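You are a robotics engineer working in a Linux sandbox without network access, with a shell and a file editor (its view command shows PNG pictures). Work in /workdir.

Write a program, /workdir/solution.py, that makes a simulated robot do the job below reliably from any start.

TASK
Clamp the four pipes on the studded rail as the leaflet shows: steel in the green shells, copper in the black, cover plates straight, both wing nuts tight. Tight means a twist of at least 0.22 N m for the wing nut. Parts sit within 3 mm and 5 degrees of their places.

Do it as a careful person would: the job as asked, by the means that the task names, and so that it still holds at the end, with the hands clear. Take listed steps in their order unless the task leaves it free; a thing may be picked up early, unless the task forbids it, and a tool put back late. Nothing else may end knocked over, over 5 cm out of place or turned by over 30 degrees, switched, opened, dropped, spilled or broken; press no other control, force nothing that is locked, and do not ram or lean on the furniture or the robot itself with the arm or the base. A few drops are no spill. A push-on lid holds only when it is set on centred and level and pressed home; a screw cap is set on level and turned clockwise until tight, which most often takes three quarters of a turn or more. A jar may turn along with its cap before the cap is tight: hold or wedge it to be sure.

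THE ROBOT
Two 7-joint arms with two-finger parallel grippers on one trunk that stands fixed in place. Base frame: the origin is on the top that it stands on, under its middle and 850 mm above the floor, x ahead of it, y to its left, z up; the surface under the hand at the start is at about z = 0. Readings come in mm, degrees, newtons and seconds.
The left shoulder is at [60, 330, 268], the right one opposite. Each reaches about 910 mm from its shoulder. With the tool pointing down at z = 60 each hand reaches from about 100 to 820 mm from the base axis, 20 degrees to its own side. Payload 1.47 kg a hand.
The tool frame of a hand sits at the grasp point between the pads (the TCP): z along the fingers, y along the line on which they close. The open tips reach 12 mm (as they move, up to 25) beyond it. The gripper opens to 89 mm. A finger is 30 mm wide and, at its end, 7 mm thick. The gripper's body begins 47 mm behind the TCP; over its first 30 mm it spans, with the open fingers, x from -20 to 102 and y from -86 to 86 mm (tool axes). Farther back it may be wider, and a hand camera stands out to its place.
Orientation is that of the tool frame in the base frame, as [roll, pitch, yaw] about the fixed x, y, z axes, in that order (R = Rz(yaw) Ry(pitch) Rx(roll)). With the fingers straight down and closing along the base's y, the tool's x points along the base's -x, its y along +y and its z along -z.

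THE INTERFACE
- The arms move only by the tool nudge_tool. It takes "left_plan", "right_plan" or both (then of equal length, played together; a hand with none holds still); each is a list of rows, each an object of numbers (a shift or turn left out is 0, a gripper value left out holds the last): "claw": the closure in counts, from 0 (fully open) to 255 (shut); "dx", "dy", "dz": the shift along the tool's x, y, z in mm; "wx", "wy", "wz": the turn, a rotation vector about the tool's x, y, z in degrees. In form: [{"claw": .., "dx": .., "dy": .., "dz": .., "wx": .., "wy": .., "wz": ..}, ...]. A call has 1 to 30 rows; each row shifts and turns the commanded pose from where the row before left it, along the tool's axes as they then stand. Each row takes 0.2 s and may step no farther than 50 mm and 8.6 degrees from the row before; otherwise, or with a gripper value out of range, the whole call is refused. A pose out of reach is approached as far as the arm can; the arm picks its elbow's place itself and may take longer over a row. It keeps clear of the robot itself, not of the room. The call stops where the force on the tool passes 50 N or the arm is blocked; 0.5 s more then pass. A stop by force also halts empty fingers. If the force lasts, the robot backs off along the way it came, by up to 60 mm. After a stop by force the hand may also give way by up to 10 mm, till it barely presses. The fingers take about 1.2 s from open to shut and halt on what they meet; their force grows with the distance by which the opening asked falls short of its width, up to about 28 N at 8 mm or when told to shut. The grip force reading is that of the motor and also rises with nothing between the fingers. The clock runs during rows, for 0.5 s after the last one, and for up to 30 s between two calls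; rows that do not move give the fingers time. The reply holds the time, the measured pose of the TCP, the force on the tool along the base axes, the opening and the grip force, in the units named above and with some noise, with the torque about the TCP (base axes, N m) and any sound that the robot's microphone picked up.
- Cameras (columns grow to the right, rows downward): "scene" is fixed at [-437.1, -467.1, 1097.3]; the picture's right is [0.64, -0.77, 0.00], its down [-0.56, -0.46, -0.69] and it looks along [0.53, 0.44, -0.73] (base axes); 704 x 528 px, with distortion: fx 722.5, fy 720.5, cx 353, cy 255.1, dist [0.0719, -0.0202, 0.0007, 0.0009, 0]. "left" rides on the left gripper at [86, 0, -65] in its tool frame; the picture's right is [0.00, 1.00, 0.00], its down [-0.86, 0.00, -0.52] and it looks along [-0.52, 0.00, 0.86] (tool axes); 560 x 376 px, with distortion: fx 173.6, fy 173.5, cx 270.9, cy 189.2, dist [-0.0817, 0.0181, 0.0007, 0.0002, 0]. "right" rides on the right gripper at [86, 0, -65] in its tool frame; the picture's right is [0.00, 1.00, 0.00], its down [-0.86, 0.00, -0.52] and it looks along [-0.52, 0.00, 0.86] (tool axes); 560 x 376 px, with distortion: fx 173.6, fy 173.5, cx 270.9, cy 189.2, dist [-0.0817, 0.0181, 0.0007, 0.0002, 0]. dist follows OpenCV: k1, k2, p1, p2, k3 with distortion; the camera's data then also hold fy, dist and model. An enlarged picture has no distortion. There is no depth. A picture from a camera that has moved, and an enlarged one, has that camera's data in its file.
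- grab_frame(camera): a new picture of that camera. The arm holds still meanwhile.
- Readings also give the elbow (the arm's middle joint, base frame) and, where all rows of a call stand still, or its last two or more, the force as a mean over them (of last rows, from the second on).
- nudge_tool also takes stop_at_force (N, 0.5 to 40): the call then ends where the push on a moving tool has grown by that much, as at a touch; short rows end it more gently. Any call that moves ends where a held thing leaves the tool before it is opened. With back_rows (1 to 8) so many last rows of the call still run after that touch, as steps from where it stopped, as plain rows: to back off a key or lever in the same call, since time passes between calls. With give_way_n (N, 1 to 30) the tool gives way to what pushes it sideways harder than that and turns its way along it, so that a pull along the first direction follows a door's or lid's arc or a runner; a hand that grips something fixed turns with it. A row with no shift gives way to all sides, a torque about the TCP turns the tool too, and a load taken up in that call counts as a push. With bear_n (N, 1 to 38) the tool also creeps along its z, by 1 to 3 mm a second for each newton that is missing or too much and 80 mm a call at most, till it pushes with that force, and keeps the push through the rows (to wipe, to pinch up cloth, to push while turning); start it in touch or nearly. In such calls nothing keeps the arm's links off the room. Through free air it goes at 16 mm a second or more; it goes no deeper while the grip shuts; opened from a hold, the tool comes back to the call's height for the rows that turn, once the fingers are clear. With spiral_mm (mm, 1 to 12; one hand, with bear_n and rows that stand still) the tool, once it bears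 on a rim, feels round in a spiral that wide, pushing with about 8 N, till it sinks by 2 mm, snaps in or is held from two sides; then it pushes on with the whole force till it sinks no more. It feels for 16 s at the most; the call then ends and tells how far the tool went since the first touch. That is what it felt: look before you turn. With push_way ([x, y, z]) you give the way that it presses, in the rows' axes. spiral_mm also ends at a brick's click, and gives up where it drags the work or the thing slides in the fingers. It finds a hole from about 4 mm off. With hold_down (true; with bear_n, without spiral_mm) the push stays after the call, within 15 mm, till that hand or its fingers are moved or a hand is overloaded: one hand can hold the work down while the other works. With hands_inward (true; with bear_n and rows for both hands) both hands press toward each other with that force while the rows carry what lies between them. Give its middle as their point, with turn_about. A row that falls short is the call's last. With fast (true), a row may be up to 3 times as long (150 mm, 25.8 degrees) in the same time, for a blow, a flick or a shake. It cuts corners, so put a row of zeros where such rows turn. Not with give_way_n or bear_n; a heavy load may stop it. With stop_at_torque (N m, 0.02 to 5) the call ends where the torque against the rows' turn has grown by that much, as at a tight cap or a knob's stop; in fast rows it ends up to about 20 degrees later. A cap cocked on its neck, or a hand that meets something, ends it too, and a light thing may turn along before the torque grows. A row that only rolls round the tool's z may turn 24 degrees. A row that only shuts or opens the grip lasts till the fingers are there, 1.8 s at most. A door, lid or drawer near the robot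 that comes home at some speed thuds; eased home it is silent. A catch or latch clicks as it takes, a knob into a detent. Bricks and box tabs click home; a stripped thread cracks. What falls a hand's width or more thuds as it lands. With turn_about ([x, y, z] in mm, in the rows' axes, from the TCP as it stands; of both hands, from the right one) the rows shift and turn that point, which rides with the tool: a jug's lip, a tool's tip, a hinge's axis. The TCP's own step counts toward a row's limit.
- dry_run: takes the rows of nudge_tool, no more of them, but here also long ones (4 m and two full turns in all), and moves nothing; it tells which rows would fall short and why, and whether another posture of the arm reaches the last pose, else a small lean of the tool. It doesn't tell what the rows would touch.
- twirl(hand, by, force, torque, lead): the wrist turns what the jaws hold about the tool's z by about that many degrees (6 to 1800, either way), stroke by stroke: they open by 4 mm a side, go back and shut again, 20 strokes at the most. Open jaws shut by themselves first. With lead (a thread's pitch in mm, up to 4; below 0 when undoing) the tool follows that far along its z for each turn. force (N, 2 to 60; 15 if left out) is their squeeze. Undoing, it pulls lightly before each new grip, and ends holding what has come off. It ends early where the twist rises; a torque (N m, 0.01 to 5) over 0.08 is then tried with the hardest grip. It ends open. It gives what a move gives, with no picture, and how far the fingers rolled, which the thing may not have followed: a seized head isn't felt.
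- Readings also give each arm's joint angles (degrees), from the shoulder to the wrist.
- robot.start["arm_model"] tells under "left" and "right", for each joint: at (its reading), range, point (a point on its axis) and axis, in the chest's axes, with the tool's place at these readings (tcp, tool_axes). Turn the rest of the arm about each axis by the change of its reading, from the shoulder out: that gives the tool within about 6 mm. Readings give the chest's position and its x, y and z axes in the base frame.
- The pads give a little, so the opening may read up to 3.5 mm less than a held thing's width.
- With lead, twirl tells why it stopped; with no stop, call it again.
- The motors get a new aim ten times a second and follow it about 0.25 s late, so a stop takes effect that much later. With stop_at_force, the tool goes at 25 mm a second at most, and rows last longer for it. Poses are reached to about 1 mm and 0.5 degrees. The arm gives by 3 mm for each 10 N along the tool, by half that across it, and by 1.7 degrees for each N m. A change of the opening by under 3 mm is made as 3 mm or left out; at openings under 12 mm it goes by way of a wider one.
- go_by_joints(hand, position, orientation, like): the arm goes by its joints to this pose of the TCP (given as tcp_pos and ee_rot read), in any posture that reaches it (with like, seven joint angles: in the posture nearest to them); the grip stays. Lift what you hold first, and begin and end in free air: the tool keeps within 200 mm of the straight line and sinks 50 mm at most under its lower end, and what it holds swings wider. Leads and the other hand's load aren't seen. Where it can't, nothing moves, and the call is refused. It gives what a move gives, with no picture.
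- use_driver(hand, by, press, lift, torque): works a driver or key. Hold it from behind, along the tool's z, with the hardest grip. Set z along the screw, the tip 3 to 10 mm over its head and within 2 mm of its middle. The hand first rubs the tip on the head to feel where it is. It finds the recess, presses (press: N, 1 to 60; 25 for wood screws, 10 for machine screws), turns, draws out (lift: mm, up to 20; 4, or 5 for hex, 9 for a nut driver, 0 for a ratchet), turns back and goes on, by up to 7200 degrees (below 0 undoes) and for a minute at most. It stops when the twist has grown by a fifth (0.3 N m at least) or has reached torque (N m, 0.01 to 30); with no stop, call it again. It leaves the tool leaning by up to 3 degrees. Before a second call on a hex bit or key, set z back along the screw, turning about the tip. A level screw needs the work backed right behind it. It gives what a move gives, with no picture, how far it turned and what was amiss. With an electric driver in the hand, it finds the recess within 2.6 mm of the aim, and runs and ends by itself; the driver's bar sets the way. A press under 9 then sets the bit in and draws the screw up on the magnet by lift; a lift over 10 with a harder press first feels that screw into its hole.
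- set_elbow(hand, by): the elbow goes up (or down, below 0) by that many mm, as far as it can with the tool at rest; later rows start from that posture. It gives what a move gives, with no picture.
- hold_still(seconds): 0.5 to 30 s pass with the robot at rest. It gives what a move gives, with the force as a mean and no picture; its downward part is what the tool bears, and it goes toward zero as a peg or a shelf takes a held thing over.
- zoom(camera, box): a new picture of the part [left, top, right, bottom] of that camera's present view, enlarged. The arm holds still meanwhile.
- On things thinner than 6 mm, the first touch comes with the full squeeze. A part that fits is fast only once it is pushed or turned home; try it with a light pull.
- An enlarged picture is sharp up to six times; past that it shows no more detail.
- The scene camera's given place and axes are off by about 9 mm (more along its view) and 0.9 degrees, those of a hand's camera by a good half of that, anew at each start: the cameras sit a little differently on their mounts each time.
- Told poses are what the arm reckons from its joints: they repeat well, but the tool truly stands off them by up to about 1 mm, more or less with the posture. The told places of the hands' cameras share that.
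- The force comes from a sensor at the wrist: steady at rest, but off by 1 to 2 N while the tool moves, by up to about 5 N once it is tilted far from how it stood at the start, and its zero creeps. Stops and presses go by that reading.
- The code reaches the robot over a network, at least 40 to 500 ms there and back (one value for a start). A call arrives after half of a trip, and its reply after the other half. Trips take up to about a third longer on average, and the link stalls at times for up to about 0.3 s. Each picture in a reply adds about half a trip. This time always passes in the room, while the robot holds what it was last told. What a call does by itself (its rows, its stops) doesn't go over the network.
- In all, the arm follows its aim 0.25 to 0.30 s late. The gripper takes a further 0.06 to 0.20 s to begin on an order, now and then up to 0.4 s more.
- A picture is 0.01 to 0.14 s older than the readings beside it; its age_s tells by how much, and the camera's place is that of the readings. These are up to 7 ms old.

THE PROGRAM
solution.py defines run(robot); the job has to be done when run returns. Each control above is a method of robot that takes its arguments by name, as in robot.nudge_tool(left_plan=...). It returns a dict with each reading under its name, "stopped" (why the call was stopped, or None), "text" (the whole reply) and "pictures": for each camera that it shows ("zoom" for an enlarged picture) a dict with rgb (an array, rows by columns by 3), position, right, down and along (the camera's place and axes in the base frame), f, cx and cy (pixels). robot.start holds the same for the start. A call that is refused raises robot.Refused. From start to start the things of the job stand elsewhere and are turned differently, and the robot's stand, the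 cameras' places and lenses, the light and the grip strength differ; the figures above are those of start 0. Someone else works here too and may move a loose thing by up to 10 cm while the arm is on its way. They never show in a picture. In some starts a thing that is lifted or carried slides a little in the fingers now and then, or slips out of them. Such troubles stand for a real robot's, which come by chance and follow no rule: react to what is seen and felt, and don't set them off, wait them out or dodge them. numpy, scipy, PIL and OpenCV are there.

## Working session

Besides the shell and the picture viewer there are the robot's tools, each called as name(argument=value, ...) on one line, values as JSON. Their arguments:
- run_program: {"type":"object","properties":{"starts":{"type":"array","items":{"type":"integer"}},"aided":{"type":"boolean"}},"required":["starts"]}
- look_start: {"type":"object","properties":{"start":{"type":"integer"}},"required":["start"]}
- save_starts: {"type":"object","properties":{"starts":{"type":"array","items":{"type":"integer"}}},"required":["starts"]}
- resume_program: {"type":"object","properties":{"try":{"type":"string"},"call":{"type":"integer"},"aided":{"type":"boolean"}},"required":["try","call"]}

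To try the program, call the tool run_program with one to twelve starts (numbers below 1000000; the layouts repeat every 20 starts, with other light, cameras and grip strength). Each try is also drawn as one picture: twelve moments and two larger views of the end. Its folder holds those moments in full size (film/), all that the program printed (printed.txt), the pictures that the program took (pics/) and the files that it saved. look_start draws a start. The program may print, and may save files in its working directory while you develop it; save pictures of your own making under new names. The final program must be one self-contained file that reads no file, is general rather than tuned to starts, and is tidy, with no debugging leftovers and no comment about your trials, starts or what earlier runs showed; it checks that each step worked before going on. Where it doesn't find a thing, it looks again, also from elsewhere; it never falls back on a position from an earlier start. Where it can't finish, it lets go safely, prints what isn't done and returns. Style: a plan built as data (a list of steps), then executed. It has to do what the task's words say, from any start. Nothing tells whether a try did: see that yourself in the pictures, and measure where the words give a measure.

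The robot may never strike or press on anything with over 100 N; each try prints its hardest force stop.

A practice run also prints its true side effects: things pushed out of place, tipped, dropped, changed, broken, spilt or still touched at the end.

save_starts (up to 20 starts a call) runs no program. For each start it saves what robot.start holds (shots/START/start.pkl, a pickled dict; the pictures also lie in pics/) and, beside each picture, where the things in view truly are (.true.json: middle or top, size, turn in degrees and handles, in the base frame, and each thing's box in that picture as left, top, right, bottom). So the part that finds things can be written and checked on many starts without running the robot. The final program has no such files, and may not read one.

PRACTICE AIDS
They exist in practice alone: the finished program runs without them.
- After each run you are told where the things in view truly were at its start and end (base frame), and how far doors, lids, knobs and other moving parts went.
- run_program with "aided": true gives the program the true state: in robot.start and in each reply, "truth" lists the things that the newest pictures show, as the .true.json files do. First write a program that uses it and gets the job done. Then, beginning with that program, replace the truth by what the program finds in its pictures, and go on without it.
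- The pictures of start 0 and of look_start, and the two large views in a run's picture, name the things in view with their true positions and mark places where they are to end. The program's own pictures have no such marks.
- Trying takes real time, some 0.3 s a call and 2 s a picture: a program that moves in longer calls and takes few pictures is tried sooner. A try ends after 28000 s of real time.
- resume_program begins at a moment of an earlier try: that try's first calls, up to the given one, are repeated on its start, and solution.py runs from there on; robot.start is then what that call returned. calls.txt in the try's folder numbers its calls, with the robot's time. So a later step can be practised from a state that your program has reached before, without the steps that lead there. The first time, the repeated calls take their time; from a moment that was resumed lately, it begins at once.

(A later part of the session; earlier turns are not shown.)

```bash
cd /workdir; cat src/f_choose.py src/h_job.py
```

```text
# ---------------------------------------------------------------- choosing a grip

HOVER, LIFT = 65.0, 45.0        # how far the tool stands off before it takes a part, and how far it lifts it
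EASY_REACH = (380, -150)        # round here an arm can come at a part from any side


@dataclass
class Carry:
    """One way to take a part and put it somewhere."""
    hand: Hand
    grip: Grip
    opening: float
    goal: np.ndarray
    final: bool
    taking: np.ndarray      # the arm's postures at both ends
    setting: np.ndarray


def finger_room(solids, tools, gaps, backs=(0,)):
    """How far the gripper stays from the solids at each tool pose, at these openings and distances back."""
    balls = np.vstack([gripper_balls(gap) - (0, 0, back, 0) for gap in gaps for back in backs])
    centres = apply(tools, balls[:, :3])
    middle = centres.mean((0, 1))
    reach = np.linalg.norm(centres - middle, axis=2).max() + 50
    near = [solid for solid in solids if distance_to_boxes(middle[None], [solid])[0] < reach]
    return (distance_to_boxes(centres, near) - balls[:, 3]).min(1)


def openings(width):
    return min(width + 16, WIDE_OPEN), min(width + 8, WIDE_OPEN)


def failures(part, grip):
    """How often a grip like this one has failed on the part."""
    return sum(other.width == grip.width and apart(other.pose, grip.pose)[1] < 20 for other in part.shunned)


def usable_grips(cell, part, grips):
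    """The grips that leave room round the fingers where the part lies, as (cost, grip, opening)."""
    solids, found = cell.solids(part), []
    for width in {grip.width for grip in grips}:
        group = [grip for grip in grips if grip.width == width and (part.pose @ grip.pose)[2, 2] < -0.45 and failures(part, grip) < 2]
        if not group:
            continue
        tools = part.pose @ np.array([grip.pose for grip in group])
        shut = finger_room(solids, tools, [width])
        group, tools, shut = [grip for grip, room in zip(group, shut) if room > 0.5], tools[shut > 0.5], shut[shut > 0.5]
        for extra, opening in enumerate(openings(width) if group else ()):
            rooms = np.minimum(shut, finger_room(solids, tools, [opening], (0, 20)))
            found += [(grip.cost + 0.3 * extra + 1.5 / (room + 0.5) + 1 + tool[2, 2] + 1.5 * failures(part, grip), grip, opening)
                      for grip, tool, room in zip(group, tools, rooms) if room > 0.5]
    return sorted(found, key=lambda entry: entry[0])


def way_in(tool):
    """The poses through which the tool takes a part."""
    return [tool @ shift(z=-HOVER), tool @ shift(z=-HOVER / 2), tool, shift(z=LIFT) @ tool]


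def headroom(kind, pose):
    """The height above a pose from which a part is let down, or to which it is lifted."""
    return max(STUD_TIP + 12 - (pose[2, 3] - kind.shape.half[2]), LIFT) if pose[2, 3] > SEAT else LIFT


def way_down(kind, goal, grip_pose):
    """The poses through which the tool sets a part down and leaves it; on its stud a nut is also turned."""
    tool, drop = goal @ grip_pose, headroom(kind, goal)
    turning = [tool @ turn(z=yaw) for yaw in (45, 90, 135, 185)] if kind is NUT and goal[2, 3] > SEAT else []
    return [shift(z=drop) @ tool, shift(z=drop / 2) @ tool, shift(z=1.5) @ tool, tool @ shift(z=-30), *turning]


def choose_carry(cell, part, usable, goals, final):
    """The best of the usable grips that also serves at one of the goals, or None."""
    solids, goals = cell.solids(part), np.array(goals)
    best, least, tried, trials = None, np.inf, set(), 0
    for cost, grip, opening in usable:
        if cost > least or trials > 60:
            break
        tools = goals @ grip.pose
        lean = 1 + tools[:, 2, 2]
        rooms = np.zeros(len(goals))
        steep = lean < (0.15 if final else 0.6)
        if steep.any():
            rooms[steep] = finger_room(solids, shift(z=0.8) @ tools[steep], [grip.width, openings(grip.width)[1]])
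        costs = cost + 1.5 / (np.maximum(rooms, 0) + 1) + (15 if final else 1) * lean
        for hand in cell.hands:
            heading = hand.side, *np.round(grip.pose[:3, 1:3].ravel(), 1)
            choices = [i for i in np.argsort(costs) if rooms[i] > 0.5 and costs[i] < least and (heading, i) not in tried]
            if not choices or heading in tried:
                continue
            trials += 1
            taking = hand.postures(way_in(part.pose @ grip.pose), gripper_balls(opening))
            if not taking:
                tried.add(heading)
            for i in choices[:8] if taking else ():
                tried.add((heading, i))
                setting = hand.postures(way_down(part.kind, goals[i], grip.pose), gripper_balls(grip.width), without=part)
                if not setting:
                    continue
                total = costs[i] + max(taking[0][0] + setting[0][0] - 200, 0) / 200 + 0.3 * (hand.side == 'left')
                if total < least:
                    best, least = Carry(hand, grip, opening, goals[i], final, taking[0][1], setting[0][1]), total
    return best


def room_round(cell, part, points):
    """How much room the gripper would have round a part at each of these points, which lie on one level."""
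    others = [(pose, half) for pose, half in cell.solids(part) if pose[2, 3] + half[2] > points[0, 2] + 1]
    return np.minimum(distance_to_boxes(points + 6 * UP, others), distance_to_boxes(points + 70 * UP, others) - 40)


def handiness(cell, part, points):
    return np.minimum(room_round(cell, part, points), 75) - 0.12 * np.linalg.norm(points[:, :2] - EASY_REACH, axis=1)


def free_spots(cell, part, count=3):
    """Places on the board with room all round, where a part can be put down to be taken anew."""
    grid = apply(cell.board, list(itertools.product(range(-60, 250, 15), range(-385, 385, 15), [BOARD_TOP])))
    merit = np.where(room_round(cell, part, grid) > part.kind.shape.half[0] + 8, handiness(cell, part, grid), -np.inf)
    spots = []
    while len(spots) < count and np.isfinite(merit.max()):
        spots.append(grid[np.argmax(merit)])
        merit[np.linalg.norm(grid - spots[-1], axis=1) < 70] = -np.inf
    return spots


def overturn(pose, goals):
    """By how much a part has to be tipped to stand as at one of its goals."""
    return min(angle(pose[2, :3], goal[2, :3]) for goal in goals)


def plan_carry(cell, part, goals):
    """A carry to one of the goals, or else to a free spot where the part lies better."""
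    kind = part.kind
    usable = usable_grips(cell, part, kind.grips)
    if carry := choose_carry(cell, part, [entry for entry in usable if entry[1].final], goals, True):
        return carry
    upright, on_side = ([rest @ twin for rest in kind.rests for twin in kind.twins[:2]
                         if abs(rest[2, 0]) < 0.01 and abs(overturn(rest @ twin, goals) - tipped) < 1] for tipped in (0, 90))
    rocking = [[turn(x=side * tilt) @ upright[0] for side in (1, -1)] for tilt in (15, 25)]      # it falls upright from these
    spots = free_spots(cell, part)
    for rests in (upright[:1], *rocking, on_side):
        stops = [laid(kind, shift(*spot) @ turn(z=yaw) @ rest, BOARD_TOP) for spot in spots for rest in rests for yaw in range(0, 360, 45)]
        if stops and (carry := choose_carry(cell, part, usable, stops, False)):
            return carry
    return None


# ---------------------------------------------------------------- raking a part out of a tight place

@dataclass
class Rake:
    """One way to push a part over the bench with the shut fingers."""
    hand: Hand
    start: np.ndarray       # the tool's pose behind the part
    way: np.ndarray
    posture: np.ndarray = None

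    def poses(self):
        end = shift(*self.way) @ self.start
        return [*way_in(self.start)[:3], *between(self.start, end, 3), end @ shift(z=-LIFT)]


FINGER_ENDS = np.array([(x, y, finger_reach(0)) for x in (-15.5, 15.5) for y in (-6.6, 6.6)])


def rake_poses():
    """Poses of the shut gripper, upright and leaning, with the lowest part of its fingers at the origin."""
    leans = [(0, 0)] + [lean for size in (15, -15, 30, -30, 45, -45) for lean in ((0, size), (size, 0))]
    for (roll, pitch), yaw in itertools.product(leans, range(0, 360, 15)):
        tool = turn(z=yaw) @ DOWN @ turn(roll, pitch) @ shift(6 * np.sign(pitch), 0, 4 - finger_reach(0))
        yield shift(z=-apply(tool, FINGER_ENDS)[:, 2].min()) @ tool


def free_ways(cell, part):
    """The shifts that slide a part to a handier place without its meeting anything, the best first."""
    start = np.r_[part.pose[:2, 3], cell.ground(part.pose[:3, 3])]
    ways = np.array([(*way, 0) for length in (30, 60, 110) for way in arc(0, 0, length)])
    gains = handiness(cell, part, start + ways) - handiness(cell, part, start[None]) - 0.05 * np.linalg.norm(ways, axis=1)
    others = [(pose, half) for pose, half in cell.solids(part) if pose[2, 3] + half[2] > start[2] + 1]
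    outline = apply(part.pose, part.kind.shape.points[::7])
    least = min(distance_to_boxes(outline, others).min(), 3) - 0.5
    for gain, way in sorted(zip(gains, ways), key=lambda pair: -pair[0]):
        stays_level = (cell.ground(start + way + [(*edge, 0) for edge in arc(0, 0, 15)]) <= start[2]).all()
        if gain > -3 and stays_level and distance_to_boxes(outline + np.linspace(0, way, 15)[:, None], others).min() > least:
            yield way


def poses_behind(cell, part, way):
    """The poses in which the shut fingers stand close behind a part, just above the bench."""
    waiting, found = np.array(list(rake_poses())), []
    for back in np.arange(12, part.kind.shape.half[0] + 35, 2.5):
        tools = shift(*part.pose[:2, 3] - back * unit(way)[:2], 2) @ waiting
        tools[:, 2, 3] += cell.ground(apply(tools, FINGER_ENDS * (1.2, 1.5, 1))).max(1)
        clear = finger_room(part.solids(), tools, [0], (0, 12, 30)) > 1.5
        found.append(tools[clear])
        if not len(waiting := waiting[~clear]):
            break
    return np.concatenate(found)


def plan_rake(cell, part):
    """A push that leaves a part where it is easier to take, or None."""
    solids = cell.solids(part)
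    for way in itertools.islice(free_ways(cell, part), 30):
        tools = poses_behind(cell, part, way)
        rooms = np.min([finger_room(solids, tools, [0], (0, 20, 45)), finger_room(solids, tools, [30], (HOVER,)),
                        *[finger_room(solids, shift(*share * way) @ tools, [0]) for share in np.linspace(0, 1, 7)]], 0)
        flatness = np.abs(tools[:, :3, 1] @ unit(way))
        costs = 3 / np.maximum(rooms, 1) + 3 * tools[:, 2, 2] - flatness + cell.random.uniform(0, 0.3, len(tools))
        for i, hand in itertools.product([i for i in np.argsort(costs) if rooms[i] > 1][:10], cell.hands):
            rake = Rake(hand, tools[i], way)
            if postures := hand.postures(rake.poses(), gripper_balls(0), without=part):
                rake.posture = postures[0][1]
                return rake
    return None

# ---------------------------------------------------------------- the job

@dataclass
class Step:
    words: str
    kind: Kind
    place: np.ndarray       # in the rail's frame
    mount: object = lay_on

    def goals(self, cell):
        turns = [turn(z=yaw) for yaw in range(0, 360, 45)] if self.kind is NUT else self.kind.twins
        return [cell.rail @ self.place @ twin for twin in turns]


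def choose_part(cell, step):
    """The part that is easiest to bring to a step's place, and the carry or push that comes next for it."""
    kind, goals = step.kind, step.goals(cell)
    if cell.count(kind) < kind.count:
        survey(cell, [kind], cell.last_seen.get(kind))
    parts = sorted((part for part in cell.parts if part.kind is kind and not part.placed),
                   key=lambda part: (part.pose[2, 3] < SEAT, round(overturn(part.pose, goals) / 45), part.pose[1, 3]))
    parts = [part for part in parts if overturn(part.pose, goals) < overturn(parts[0].pose, goals) + 100]
    for part in parts:
        if carry := plan_carry(cell, part, goals):
            return part, carry
    for part in parts:
        if part.pose[2, 3] < SEAT and (rake := plan_rake(cell, part)):
            return part, rake
    for part in parts:
        cell.lose(part)
    raise Trouble(f'no {kind.name} can be taken' if parts else f'no {kind.name} is to be found')


def let_go(cell, hand):
    """Puts what a hand holds back where it came from, else on a free spot, else on whatever is under it."""
    part, origin = hand.load, hand.load_origin
    elsewhere = [laid(part.kind, shift(*spot - origin[:3, 3]) @ origin, BOARD_TOP) for spot in free_spots(cell, part)]
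    hand.retreat(shift(z=headroom(part.kind, part.pose)) @ hand.aim)
    for goal in [origin] * int(origin[2, 3] < SEAT) + elsewhere:
        if hand.load:
            with contextlib.suppress(Trouble):
                put_down(cell, hand, goal)
    if hand.load:
        any(hand.feel(shift(z=-100) @ hand.aim) for _ in range(5))
        release(hand)
        cell.lose(part)


def recover(cell):
    """Empties the hands and brings them into the clear."""
    for hand in cell.hands:
        with contextlib.suppress(Trouble):
            if hand.load:
                let_go(cell, hand)
            if finger_room(cell.solids(), hand.pose[None], [hand.gap])[0] < 10:
                hand.open(max(hand.gap, 20))
                hand.retreat(hand.aim @ shift(z=-LIFT))


def carry_out(cell, step, attempts=14):
    done = sum(part.placed for part in cell.parts)
    for _ in range(attempts):
        try:
            part, move = choose_part(cell, step)
            if isinstance(move, Rake):
                rake_out(cell, part, move)
            else:
                part.shunned.append(move.grip)
                take(cell, part, move)
                if move.final:
                    bring(move.hand, move.goal, move.setting)
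                    return step.mount(cell, move, step.place)
                put_down(cell, move.hand, move.goal, move.setting)
            part.shunned.clear()
        except Trouble as trouble:
            print(f'{step.words}: {trouble}')
            recover(cell)
            if sum(part.placed for part in cell.parts) > done:
                raise
    raise Trouble('every attempt failed')


STUDS, FLIPPED, ALONG_RAIL = (('left', STUD_Y), ('right', -STUD_Y)), turn(x=180), turn(z=90)
PLAN = [
    *[Step(f'green shell, grooves up, on the {stud} stud', GREEN, shift(0, y, 125)) for stud, y in STUDS],
    *[Step(f'{which} steel pipe', STEEL, shift(x, 0, 134.1) @ ALONG_RAIL) for which, x in (('far', 24), ('near', -24))],
    *[Step(f'green shell, grooves down, on the {stud} stud', GREEN, shift(0, y, 143.1) @ FLIPPED) for stud, y in STUDS],
    *[Step(f'black shell, grooves up, on the {stud} stud', BLACK, shift(0, y, 159.2)) for stud, y in STUDS],
    *[Step(f'{which} copper pipe', COPPER, shift(x, 0, 166.4) @ ALONG_RAIL) for which, x in (('far', 20), ('near', -20))],
    *[Step(f'black shell, grooves down, on the {stud} stud', BLACK, shift(0, y, 173.7) @ FLIPPED) for stud, y in STUDS],
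    *[Step(f'cover plate on the {stud} stud', PLATE, shift(0, y, 183.3)) for stud, y in STUDS],
    *[Step(f'wing nut tight on the {stud} stud', NUT, shift(0, y, 196.3), screw_on) for stud, y in STUDS],
]


def run(robot):
    cell, to_do = Cell(robot), list(PLAN)
    try:
        get_ready(cell)
        while to_do:
            carry_out(cell, to_do[0])
            print(f'Done: {to_do.pop(0).words}')
    except Trouble as trouble:
        print(f'Stopped: {trouble}. Not done: {"; ".join(step.words for step in to_do)}.')
    for hand in cell.hands:
        with contextlib.suppress(Trouble):
            hand.park()
```

```bash
cd /workdir; cat src/g_handle.py dev/hook.py dev/q4.py dev/mk.sh
```

```text
# ---------------------------------------------------------------- taking and putting

def look_at(hand, part, margin):
    return snap(hand, apply(part.pose, part.kind.shape.corners), margin)


def nearest_twin(kind, pose, like):
    return min((pose @ twin for twin in kind.twins), key=lambda twin: apart(twin, like)[1])


def fit_on_rail(cell, view, part, pose):
    """The fit of a part near a level pose on the rail."""
    kind, solids = part.kind, [solid for other in cell.parts if other is not part for solid in other.solids()]
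    if kind.cap_tint:
        return fit_pipe(view, kind, pose, solids, 20, 1.5)
    fits = [fit_part([view], kind, pose @ turn(z=yaw), solids, [2, 2, 0.01, 0.01, 0.01, 5], [3, 2, 1.2, 0.8, 0.6]) for yaw in (0, 9, -9)]
    return max(fits, key=lambda fit: fit.evidence)


def remeasure(cell, hand, part, radius):
    """Measures a part anew from where the hand is; it is lost if it does not show within the radius."""
    kind, view = part.kind, look_at(hand, part, radius + 8)
    if part.pose[2, 3] > SEAT:
        fit = fit_on_rail(cell, view, part, part.pose)
    else:
        fit = identify(cell, [view], kind, part.pose[:3, 3], radius, part.pose, part)
    if fit.quality < kind.least:
        cell.lose(part)
        raise Trouble(f'the {kind.name} is not where it was')
    part.pose = nearest_twin(kind, fit.pose, part.pose)


def grasp(hand, part, grip):
    """Goes in along the fingers and shuts them on the part."""
    tool, opening = part.pose @ grip.pose, hand.gap
    hand.approach(tool @ shift(z=-30))
    if not hand.feel(tool, 5) or apart(hand.pose, tool)[0] < 1.5:
        hand.shut()
        if -3.7 < hand.gap - grip.width < 2 and hand.gap > 1.5:
            x, _, z, _, pitch, _ = untwist(inverse(hand.pose) @ tool)
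            hand.load, hand.load_pose = part, twist([x, 0, z, 0, pitch, 0]) @ inverse(grip.pose)
            return
        hand.open(opening)
    hand.retreat(tool @ shift(z=-HOVER))
    raise Trouble(f'the fingers did not get hold of the {part.kind.name}')


def seen_in_hand(hand):
    """The load's pose in the tool's frame, as the camera shows it."""
    part, pose = hand.load, hand.pose @ hand.load_pose
    if part.kind.cap_tint:
        return hand.load_pose
    view = snap(hand, apply(pose, part.kind.shape.corners), 12)
    fit = fit_part([view], part.kind, pose, [], [3, 0.3, 2, 0.5, 5, 1], [4, 3, 2, 1.2, 0.8, 0.6], hand.pose)
    return inverse(hand.pose) @ fit.pose


def take(cell, part, carry):
    hand, grip, planned = carry.hand, carry.grip, part.pose
    hand.open(carry.opening)
    hand.travel(way_in(planned @ grip.pose), carry.taking)
    remeasure(cell, hand, part, 12)
    if max(apart(planned, part.pose)) > 9 or finger_room(cell.solids(part), (part.pose @ grip.pose)[None], [hand.gap, grip.width])[0] < -0.5:
        raise Trouble(f'the {part.kind.name} needs another grip')
    grasp(hand, part, grip)
    hand.load_origin, hand.load_seen = part.pose, seen_in_hand(hand)
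    hand.retreat(shift(z=headroom(part.kind, part.pose)) @ hand.aim)


def bring(hand, goal, like):
    """Carries the load to above a goal, and allows for its sliding in the fingers on the way."""
    kind = hand.load.kind
    hand.travel(way_down(kind, goal, inverse(hand.load_pose)), like)
    seen = seen_in_hand(hand)
    distance, degrees = apart(hand.load_seen, seen)
    if distance > 1 or degrees > 1.5:
        hand.load_pose, hand.load_seen = seen @ inverse(hand.load_seen) @ hand.load_pose, seen


def lower(hand, goal, start=12.0):
    """Lets the load down to a goal until it touches."""
    tool = goal @ inverse(hand.load_pose)
    hand.approach(shift(z=start) @ tool)
    hand.feel(shift(z=-2.5) @ tool, 3, 2)


def release(hand):
    """Opens a little, and draws back to where the camera sees the part."""
    rise, start = headroom(hand.load.kind, hand.load.pose), hand.aim
    hand.open(openings(hand.gap)[1])
    if start[2, 2] > -0.99:
        hand.retreat(start @ shift(z=-30))
    hand.retreat(shift(z=start[2, 3] + rise - hand.aim[2, 3]) @ hand.aim)


def put_down(cell, hand, goal, like=PARKED):
    """Sets the load on the bench."""
    part = hand.load
    bring(hand, goal, like)
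    lower(hand, goal)
    release(hand)
    part.pose = goal
    remeasure(cell, hand, part, 20)


def rake_out(cell, part, rake):
    """Pushes a part with the shut fingers to where it can be taken."""
    hand, planned = rake.hand, part.pose
    hand.open(30)
    hand.travel(rake.poses()[:1], rake.posture)
    remeasure(cell, hand, part, 12)
    if apart(planned, part.pose)[0] > 4:
        raise Trouble(f'the {part.kind.name} needs another push')
    hand.shut()
    hand.approach(rake.start @ shift(z=-20))
    if not hand.feel(rake.start, 4, 3):
        hand.feel(shift(*rake.way) @ rake.start, 6)
        part.pose = shift(*hand.pose[:3, 3] - rake.start[:3, 3]) @ part.pose
        hand.retreat(shift(*-3 * unit(rake.way)) @ hand.aim)
    hand.retreat(hand.aim @ shift(z=-HOVER))
    hand.open(50)
    remeasure(cell, hand, part, 25)


# ---------------------------------------------------------------- mounting

PITCH, SNUG, TIGHT = 1.25, 0.13, 0.37       # the thread's pitch, and torques in N m


def above(hand, goal):
    """How high the load is above its goal."""
    return (hand.pose @ hand.load_pose)[2, 3] - goal[2, 3]


def sink(hand, goal, distance):
    """Lets the load sink by about so far, or to its goal, giving way to whatever guides it."""
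    hand.press(4, [{}] * min(30, 5 + int(min(distance, above(hand, goal)) / 1.5)), give_way_n=1.5)


def feed_over_stud(hand, goal):
    """Finds the stud with the hole of the load and lets the load down it; tells whether it had to search."""
    rim = STUD_TIP - goal[2, 3] + hand.load.kind.shape.half[2]
    hand.glide(shift(z=rim + 4) @ goal @ inverse(hand.load_pose))
    sink(hand, goal, 12)
    if on_rim := above(hand, goal) > rim - 4:
        hand.press(5, [{}] * 2, spiral_mm=4)
    for _ in range(3):
        if 2.5 < above(hand, goal) < rim - 4:
            sink(hand, goal, rim)
    return on_rim


def measure_mounted(cell, hand, part, place):
    """The poses of a part and of its place on the rail, as one view shows both."""
    points = apply(part.pose, part.kind.shape.corners)
    if part.kind.cap_tint:
        points = np.vstack([part.pose[:3, 3], points[(points - part.pose[:3, 3]) @ hand.pose[:3, 0] > 0]])
    view = snap(hand, points, 25)
    rail = fit_rail(cell, [view], cell.rail, [2, 2, 0.01, 0.01, 0.01, 1], [4, 3, 2, 1.2, 0.8, 0.6]).pose
    fit = fit_on_rail(cell, view, part, rail @ inverse(cell.rail) @ part.pose)
    if fit.quality < 0.6 * part.kind.least:
        cell.lose(part)
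        raise Trouble(f'the {part.kind.name} does not show in its place')
    return fit.pose, nearest_twin(part.kind, rail @ place, fit.pose), rail


def make_sure(cell, hand, part, grip, place):
    """Checks that a part sits in its place, and sets it right if it does not."""
    for _ in range(4):
        part.pose, goal, rail = measure_mounted(cell, hand, part, place)
        distance, degrees = apart(part.pose, goal)
        if distance < 2 and degrees < 2.5:
            part.pose, part.placed = cell.rail @ place, True
            distance, degrees = apart(rail, cell.rail)
            if distance > 2.5 or degrees > 1.2:
                with contextlib.suppress(Trouble):
                    find_rail(cell)
            return
        grasp(hand, part, grip)
        hand.glide(shift(z=1.5) @ hand.aim)
        lower(hand, goal, 1.5)
        release(hand)
    raise Trouble(f'the {part.kind.name} does not stay in its place')


def lay_on(cell, carry, place):
    """Mounts the shell, pipe or plate that is held."""
    hand, goal = carry.hand, carry.goal
    part = hand.load
    if part.kind.cap_tint:
        hand.approach(shift(z=12) @ goal @ inverse(hand.load_pose))
        hand.press(6, [{}] * 13, give_way_n=1.5)
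    else:
        feed_over_stud(hand, goal)
    if not -3 < above(hand, goal) < (9 if part.kind.cap_tint else 5):
        raise Trouble(f'the {part.kind.name} did not come to its seat')
    release(hand)
    part.pose = goal
    make_sure(cell, hand, part, carry.grip, place)


def start_thread(hand, goal):
    """Turns the nut onto its stud until it holds a light pull, and gives its pose then."""
    nut, idle = hand.load, hand.read('force')[2]
    rim = STUD_TIP - goal[2, 3] + NUT.shape.half[2]
    for attempt in range(3):
        hand.glide(shift(z=rim + 4) @ goal @ inverse(hand.load_pose))
        hand.press(4, [{}] * 10, give_way_n=1.5)
        if attempt and above(hand, goal) > rim - 1.5:
            hand.press(5, [{}] * 2, spiral_mm=3)
        first, down = nut.pose, -UP @ hand.aim[:3, :3]
        hand.press(5, [row(spin=7.5 * down)] * 24, give_way_n=1.5, turn_about=hand.load_pose[:3, 3].tolist())
        last = nut.pose
        hand.nudge([row(-2.5 * down)] * 3 + [{}] * 3, give_way_n=1.5)
        if hand.read('force')[2] < idle - 2:
            return shift(*(first + last)[:2, 3] / 2 - goal[:2, 3], last[2, 3] - goal[2, 3]) @ goal @ turn(z=180)
        hand.nudge([row(-10 * down)] + [row(spin=-7.5 * down)] * 24)
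    raise Trouble('the thread did not take')


def screw_on(cell, carry, place):
    """Mounts the nut that is held, half a turn at a time, and tightens it."""
    hand, nut, grip = carry.hand, carry.hand.load, carry.grip.pose
    nut.pose, nut.placed = start_thread(hand, carry.goal), True
    turned, torque = 180.0, 0.0
    while torque < TIGHT:
        if turned > 172:
            hand.open(50)
            hand.nudge([{'wz': -22.5}] * 8)
            nut.pose, turned, idle, snug = nut.pose @ turn(z=180), turned - 180, hand.read('wrist_torque')[2], torque > SNUG / 2
            hand.glide(shift(z=1) @ nut.pose @ grip)
            hand.shut()
        start = hand.pose
        if snug:
            hand.nudge([{'wz': 2.5}] * 2 + [{}] * 2)
        else:
            snug = hand.nudge([{'wz': 12, 'dz': PITCH / 30}] * 15, stop_at_torque=SNUG)
        degrees = (untwist(inverse(start) @ hand.pose)[5] + 90) % 360 - 90
        nut.pose, turned = nut.pose @ twist([0, 0, -PITCH * degrees / 360, 0, 0, -degrees]), turned + degrees
        torque = hand.read('wrist_torque')[2] - idle
        if nut.pose[2, 3] < carry.goal[2, 3] - 3:
            raise Trouble('the wing nut does not get tight')
    hand.open(50)
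    hand.retreat(shift(z=HOVER) @ hand.aim)
    if nut.pose[2, 3] > carry.goal[2, 3] + 3:
        raise Trouble('the wing nut jams above its seat')

# ======== development hooks
import pickle, time, inspect
np.set_printoptions(precision=2,suppress=True,linewidth=170)
LOG={'n':0,'label':'','truth':None,'calls':0}
_view_init=View.__init__
def _saving_init(self,picture,hand):
    _view_init(self,picture,hand)
    fr=inspect.stack(0)[2]; L=fr.frame.f_locals; cell=hand.cell
    if fr.function.startswith('<') or fr.function=='look_at': fr=inspect.stack(0)[3]; L=fr.frame.f_locals
    kind=L.get('kind') or getattr(L.get('part'),'kind',None)
    LOG['n']+=1; self.name='v%03d_%s%s'%(LOG['n'],fr.function.replace('_',''),'-'+hand.side[0]+('-'+kind.name.split()[0] if kind and fr.function!='survey' else ''))
    extra={k:L[k] for k in('point','radius','spot') if k in L}
    if 'part' in L and L['part'] in cell.parts: extra['part']=cell.parts.index(L['part'])
    pickle.dump(dict(png=cv2.imencode('.png',self.rgb)[1].tobytes(),f=self.focal,cx=self.centre[0],cy=self.centre[1],tool=self.tool,gap=self.gap,side=hand.side,camera=hand.camera,truth=LOG['truth'],extra=extra,rail=cell.rail,board=cell.board,robot=cell.robot_solids(),call=LOG['calls'],joints=[h.joints for h in cell.hands],parts=[(p.kind.name,p.pose,p.placed) for p in cell.parts],load=(hand.load.kind.name,hand.load_pose) if hand.load else None),open(self.name+'.pkl','wb'))
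View.__init__=_saving_init
_call=Cell.call
def _logging_call(self,control,**a):
    LOG['calls']+=1
    try: r=_call(self,control,**a)
    except Refusal as e: note('REFUSED',e,a,[h.joints for h in self.hands]); raise
    if r.get('truth') is not None: LOG['truth']=r['truth']
    return r
Cell.call=_logging_call
def note(*a): print(*a,file=open('log.txt','a'))
def things_of(t): return t['things'] if isinstance(t,dict) else t
_print=print
def print(*a,**k):
    if 'file' in k: return _print(*a,**k)
    note('##',round(LOG.get('t',0)),'call',LOG['calls'],*a)
    if not str(a[0]).startswith('Done'): _print(round(LOG.get('t',0)),*a)
def truth_near(kind,p):
    ts=[t for t in things_of(LOG['truth'] or []) if t['name'].split()[0]==kind.name.split()[0]]
    if not ts: return 'no truth'
    t=min(ts,key=lambda t:np.linalg.norm(np.array(t['centre'])-p)); return 'err %s (yaw %s tilt %s)'%((p-np.array(t['centre'])).round(1),t['yaw'],t['tilt'])
def yaw_of(P): return round(float(np.degrees(np.arctan2(P[1,0],P[0,0]))),1)
def wrap(name,after=None,before=None):
    f=globals()[name]
    def g(*a,**k):
        if before: before(*a,**k)
        r=f(*a,**k)
        if after: after(r,*a,**k)
        return r
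    globals()[name]=g
def state(cell):
    ix=lambda p: cell.parts.index(p) if p else None
    return dict(board=cell.board,rail=cell.rail,parts=[(p.kind.name,p.pose,p.placed) for p in cell.parts],hands=[(h.camera,h.aim,ix(h.load),h.load_pose,h.load_origin,h.load_seen) for h in cell.hands],reading={k:v for k,v in cell.reading.items() if k not in('pictures','truth')},start={k:(v if k!='pictures' else {c:{**p,'rgb':p['rgb'].shape} for c,p in v.items()}) for k,v in cell.robot.start.items() if k!='truth'},calls=LOG['calls'])
def save_state(cell,name): pickle.dump(state(cell),open('s%03d_%s.pkl'%(LOG['calls'],name),'wb'))
def f1(x): return np.round(x,1)
wrap('identify',lambda f,cell,views,kind,point,*a,**k: note('  identify',[v.name for v in views],(point-cell.board[:3,3]).round(),'->',f1(f.pose[:3,3]-cell.board[:3,3]),'yaw',yaw_of(f.pose),'up',f.pose[2,:3],'q %.2f'%f.quality,truth_near(kind,f.pose[:3,3])))
wrap('fit_on_rail',lambda f,cell,view,part,pose: note('  on rail',view.name,f1(untwist(inverse(pose)@f.pose)),'q %.2f'%f.quality,truth_near(part.kind,f.pose[:3,3])))
wrap('fit_rail',lambda f,cell,views,*a: note('  rail',[v.name for v in views],f1(f.pose[:3,3]),yaw_of(f.pose),'q %.2f'%f.quality))
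wrap('take',None,lambda cell,part,c: note(' take',LOG['calls'],part.kind.name,f1(part.pose[:3,3]-cell.board[:3,3]),c.hand.side,'FINAL' if c.final else 'stage','w %.1f o %.0f'%(c.grip.width,c.opening),'at',f1(c.grip.pose[:3,3]+c.grip.pose[:3,2]*finger_reach(c.grip.width)),'lean %.0f -> %.0f'%(angle((part.pose@c.grip.pose)[:3,2],-UP),angle((c.goal@c.grip.pose)[:3,2],-UP)),'goal',f1(c.goal[:3,3]-cell.board[:3,3]),'tip %.0f'%angle(c.goal[:3,2],UP)))
wrap('grasp',lambda r,hand,part,grip: note('  gap',hand.gap,'force',hand.read('force'),f1(untwist(hand.load_pose@grip.pose))))
wrap('seen_in_hand',lambda r,hand: note('  in hand',LOG['n'],f1(untwist(r@inverse(hand.load_pose))[3:]),f1(r[:3,3]-hand.load_pose[:3,3]),'gap',hand.gap,truth_near(hand.load.kind,(hand.pose@hand.load_pose)[:3,3])))
wrap('release',None,lambda hand: note('  release at',f1(untwist(inverse(hand.cell.rail)@hand.load.pose)[:3]),hand.read('force')))
wrap('choose_part',None,lambda cell,step: save_state(cell,'choose'))
_move=Hand.move
def _noting_move(self,control,**a):
    p,t=self.pose,self.cell.reading['time_s']
    try: return _move(self,control,**a)
    finally:
        r=self.cell.reading; LOG['t']=r['time_s']
        _print(LOG['calls'],round(r['time_s']),self.side[0],control[:5],*[k[:6] for k in a if k in('bear_n','spiral_mm','stop_at_force','stop_at_torque')],self.joints.round(),f1(self.pose[:3,3]),self.gap,self.read('force'),(r['stopped'] or '')[:150],file=open('moves.txt','a'))
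        if r['stopped'] or 'bear_n' in a or 'stop_at_torque' in a or (len(a.get(self.side+'_plan',[]))==6 and a[self.side+'_plan'][-1]=={}): note('    move',LOG['calls'],{k:v for k,v in a.items() if k in('bear_n','spiral_mm','stop_at_force','stop_at_torque')},f1(self.pose[:3,3]-p[:3,3]),'turn %.0f gap %.0f'%(untwist(inverse(p)@self.pose)[5],self.gap),'F',self.read('force'),'T',self.read('wrist_torque'),'%.1fs'%(r['time_s']-t),(r['stopped'] or '')[:70])
Hand.move=_noting_move
def restore_state(robot,S,fresh=True):
    """A cell in a saved state; the readings are the robot's if fresh."""
    now=robot.start; st=dict(S['start']); st['pictures']={c:{**p,'rgb':np.zeros(p['rgb'],np.uint8)} for c,p in st['pictures'].items()}
    robot.start=st; cell=Cell(robot); cell.reading=now if fresh and 'left_tcp_pos' in now else S['reading']
    kinds={k.name:k for k in(GREEN,BLACK,STEEL,COPPER,PLATE,NUT)}
    cell.board,cell.rail=S['board'],S['rail']; cell.parts=[Part(kinds[n],P,pl) for n,P,pl in S['parts']]
    for h,(h.camera,h.aim,i,h.load_pose,h.load_origin,h.load_seen) in zip(cell.hands,S['hands']): h.load=None if i is None else cell.parts[i]
    LOG['calls']=S['calls']; return cell
wrap('rake_out',lambda r,cell,part,d: note('  raked to',f1(part.pose[:3,3]-cell.board[:3,3])),lambda cell,part,d: note(' rake',LOG['calls'],part.kind.name,f1(part.pose[:3,3]-cell.board[:3,3]),d.hand.side,'by',d.way.round(),'tool z',d.start[:3,2],'y',d.start[:3,1],'tip z',f1(apply(d.start,FINGER_ENDS)[:,2].min())))
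class Ready(Exception): pass
_cp=choose_part
def choose_part(cell,step):
    part,m=_cp(cell,step)
    if isinstance(m,Carry) and m.final: LOG['ready']=part; raise Ready
    return part,m
def run(robot):
    cell=Cell(robot); calibrate(cell)
    ts=things_of(robot.start['truth']); p=max([t['centre'] for t in ts if t['name']=='cover plate'],key=lambda c:c[1]); cell.board=cell.rail=shift(p[0]-155,p[1]+265,0)
    h=cell.hands[0]
    if p[0]>420:
      for x,y,z,R in ((230,-400,260,turn(z=90)@DOWN@turn(y=-25)),(260,-330,190,turn(z=90)@DOWN@turn(y=-40))):
        with contextlib.suppress(Trouble): h.travel([cell.board@shift(x,y,z)@R]); snap(h,apply(cell.board,(200,-180,120)),200)
    survey(cell,[PLATE,GREEN,BLACK,NUT]); done=[]
    for step in PLAN[-2:]:
        try: carry_out(cell,step,8)
        except Ready: done.append(LOG['ready']); done[-1].placed=True; print('ready')
        except Trouble as t: print('FAILED',t)
#!/bin/bash
cd /workdir; cat src/*.py "$@" > solution.py
```

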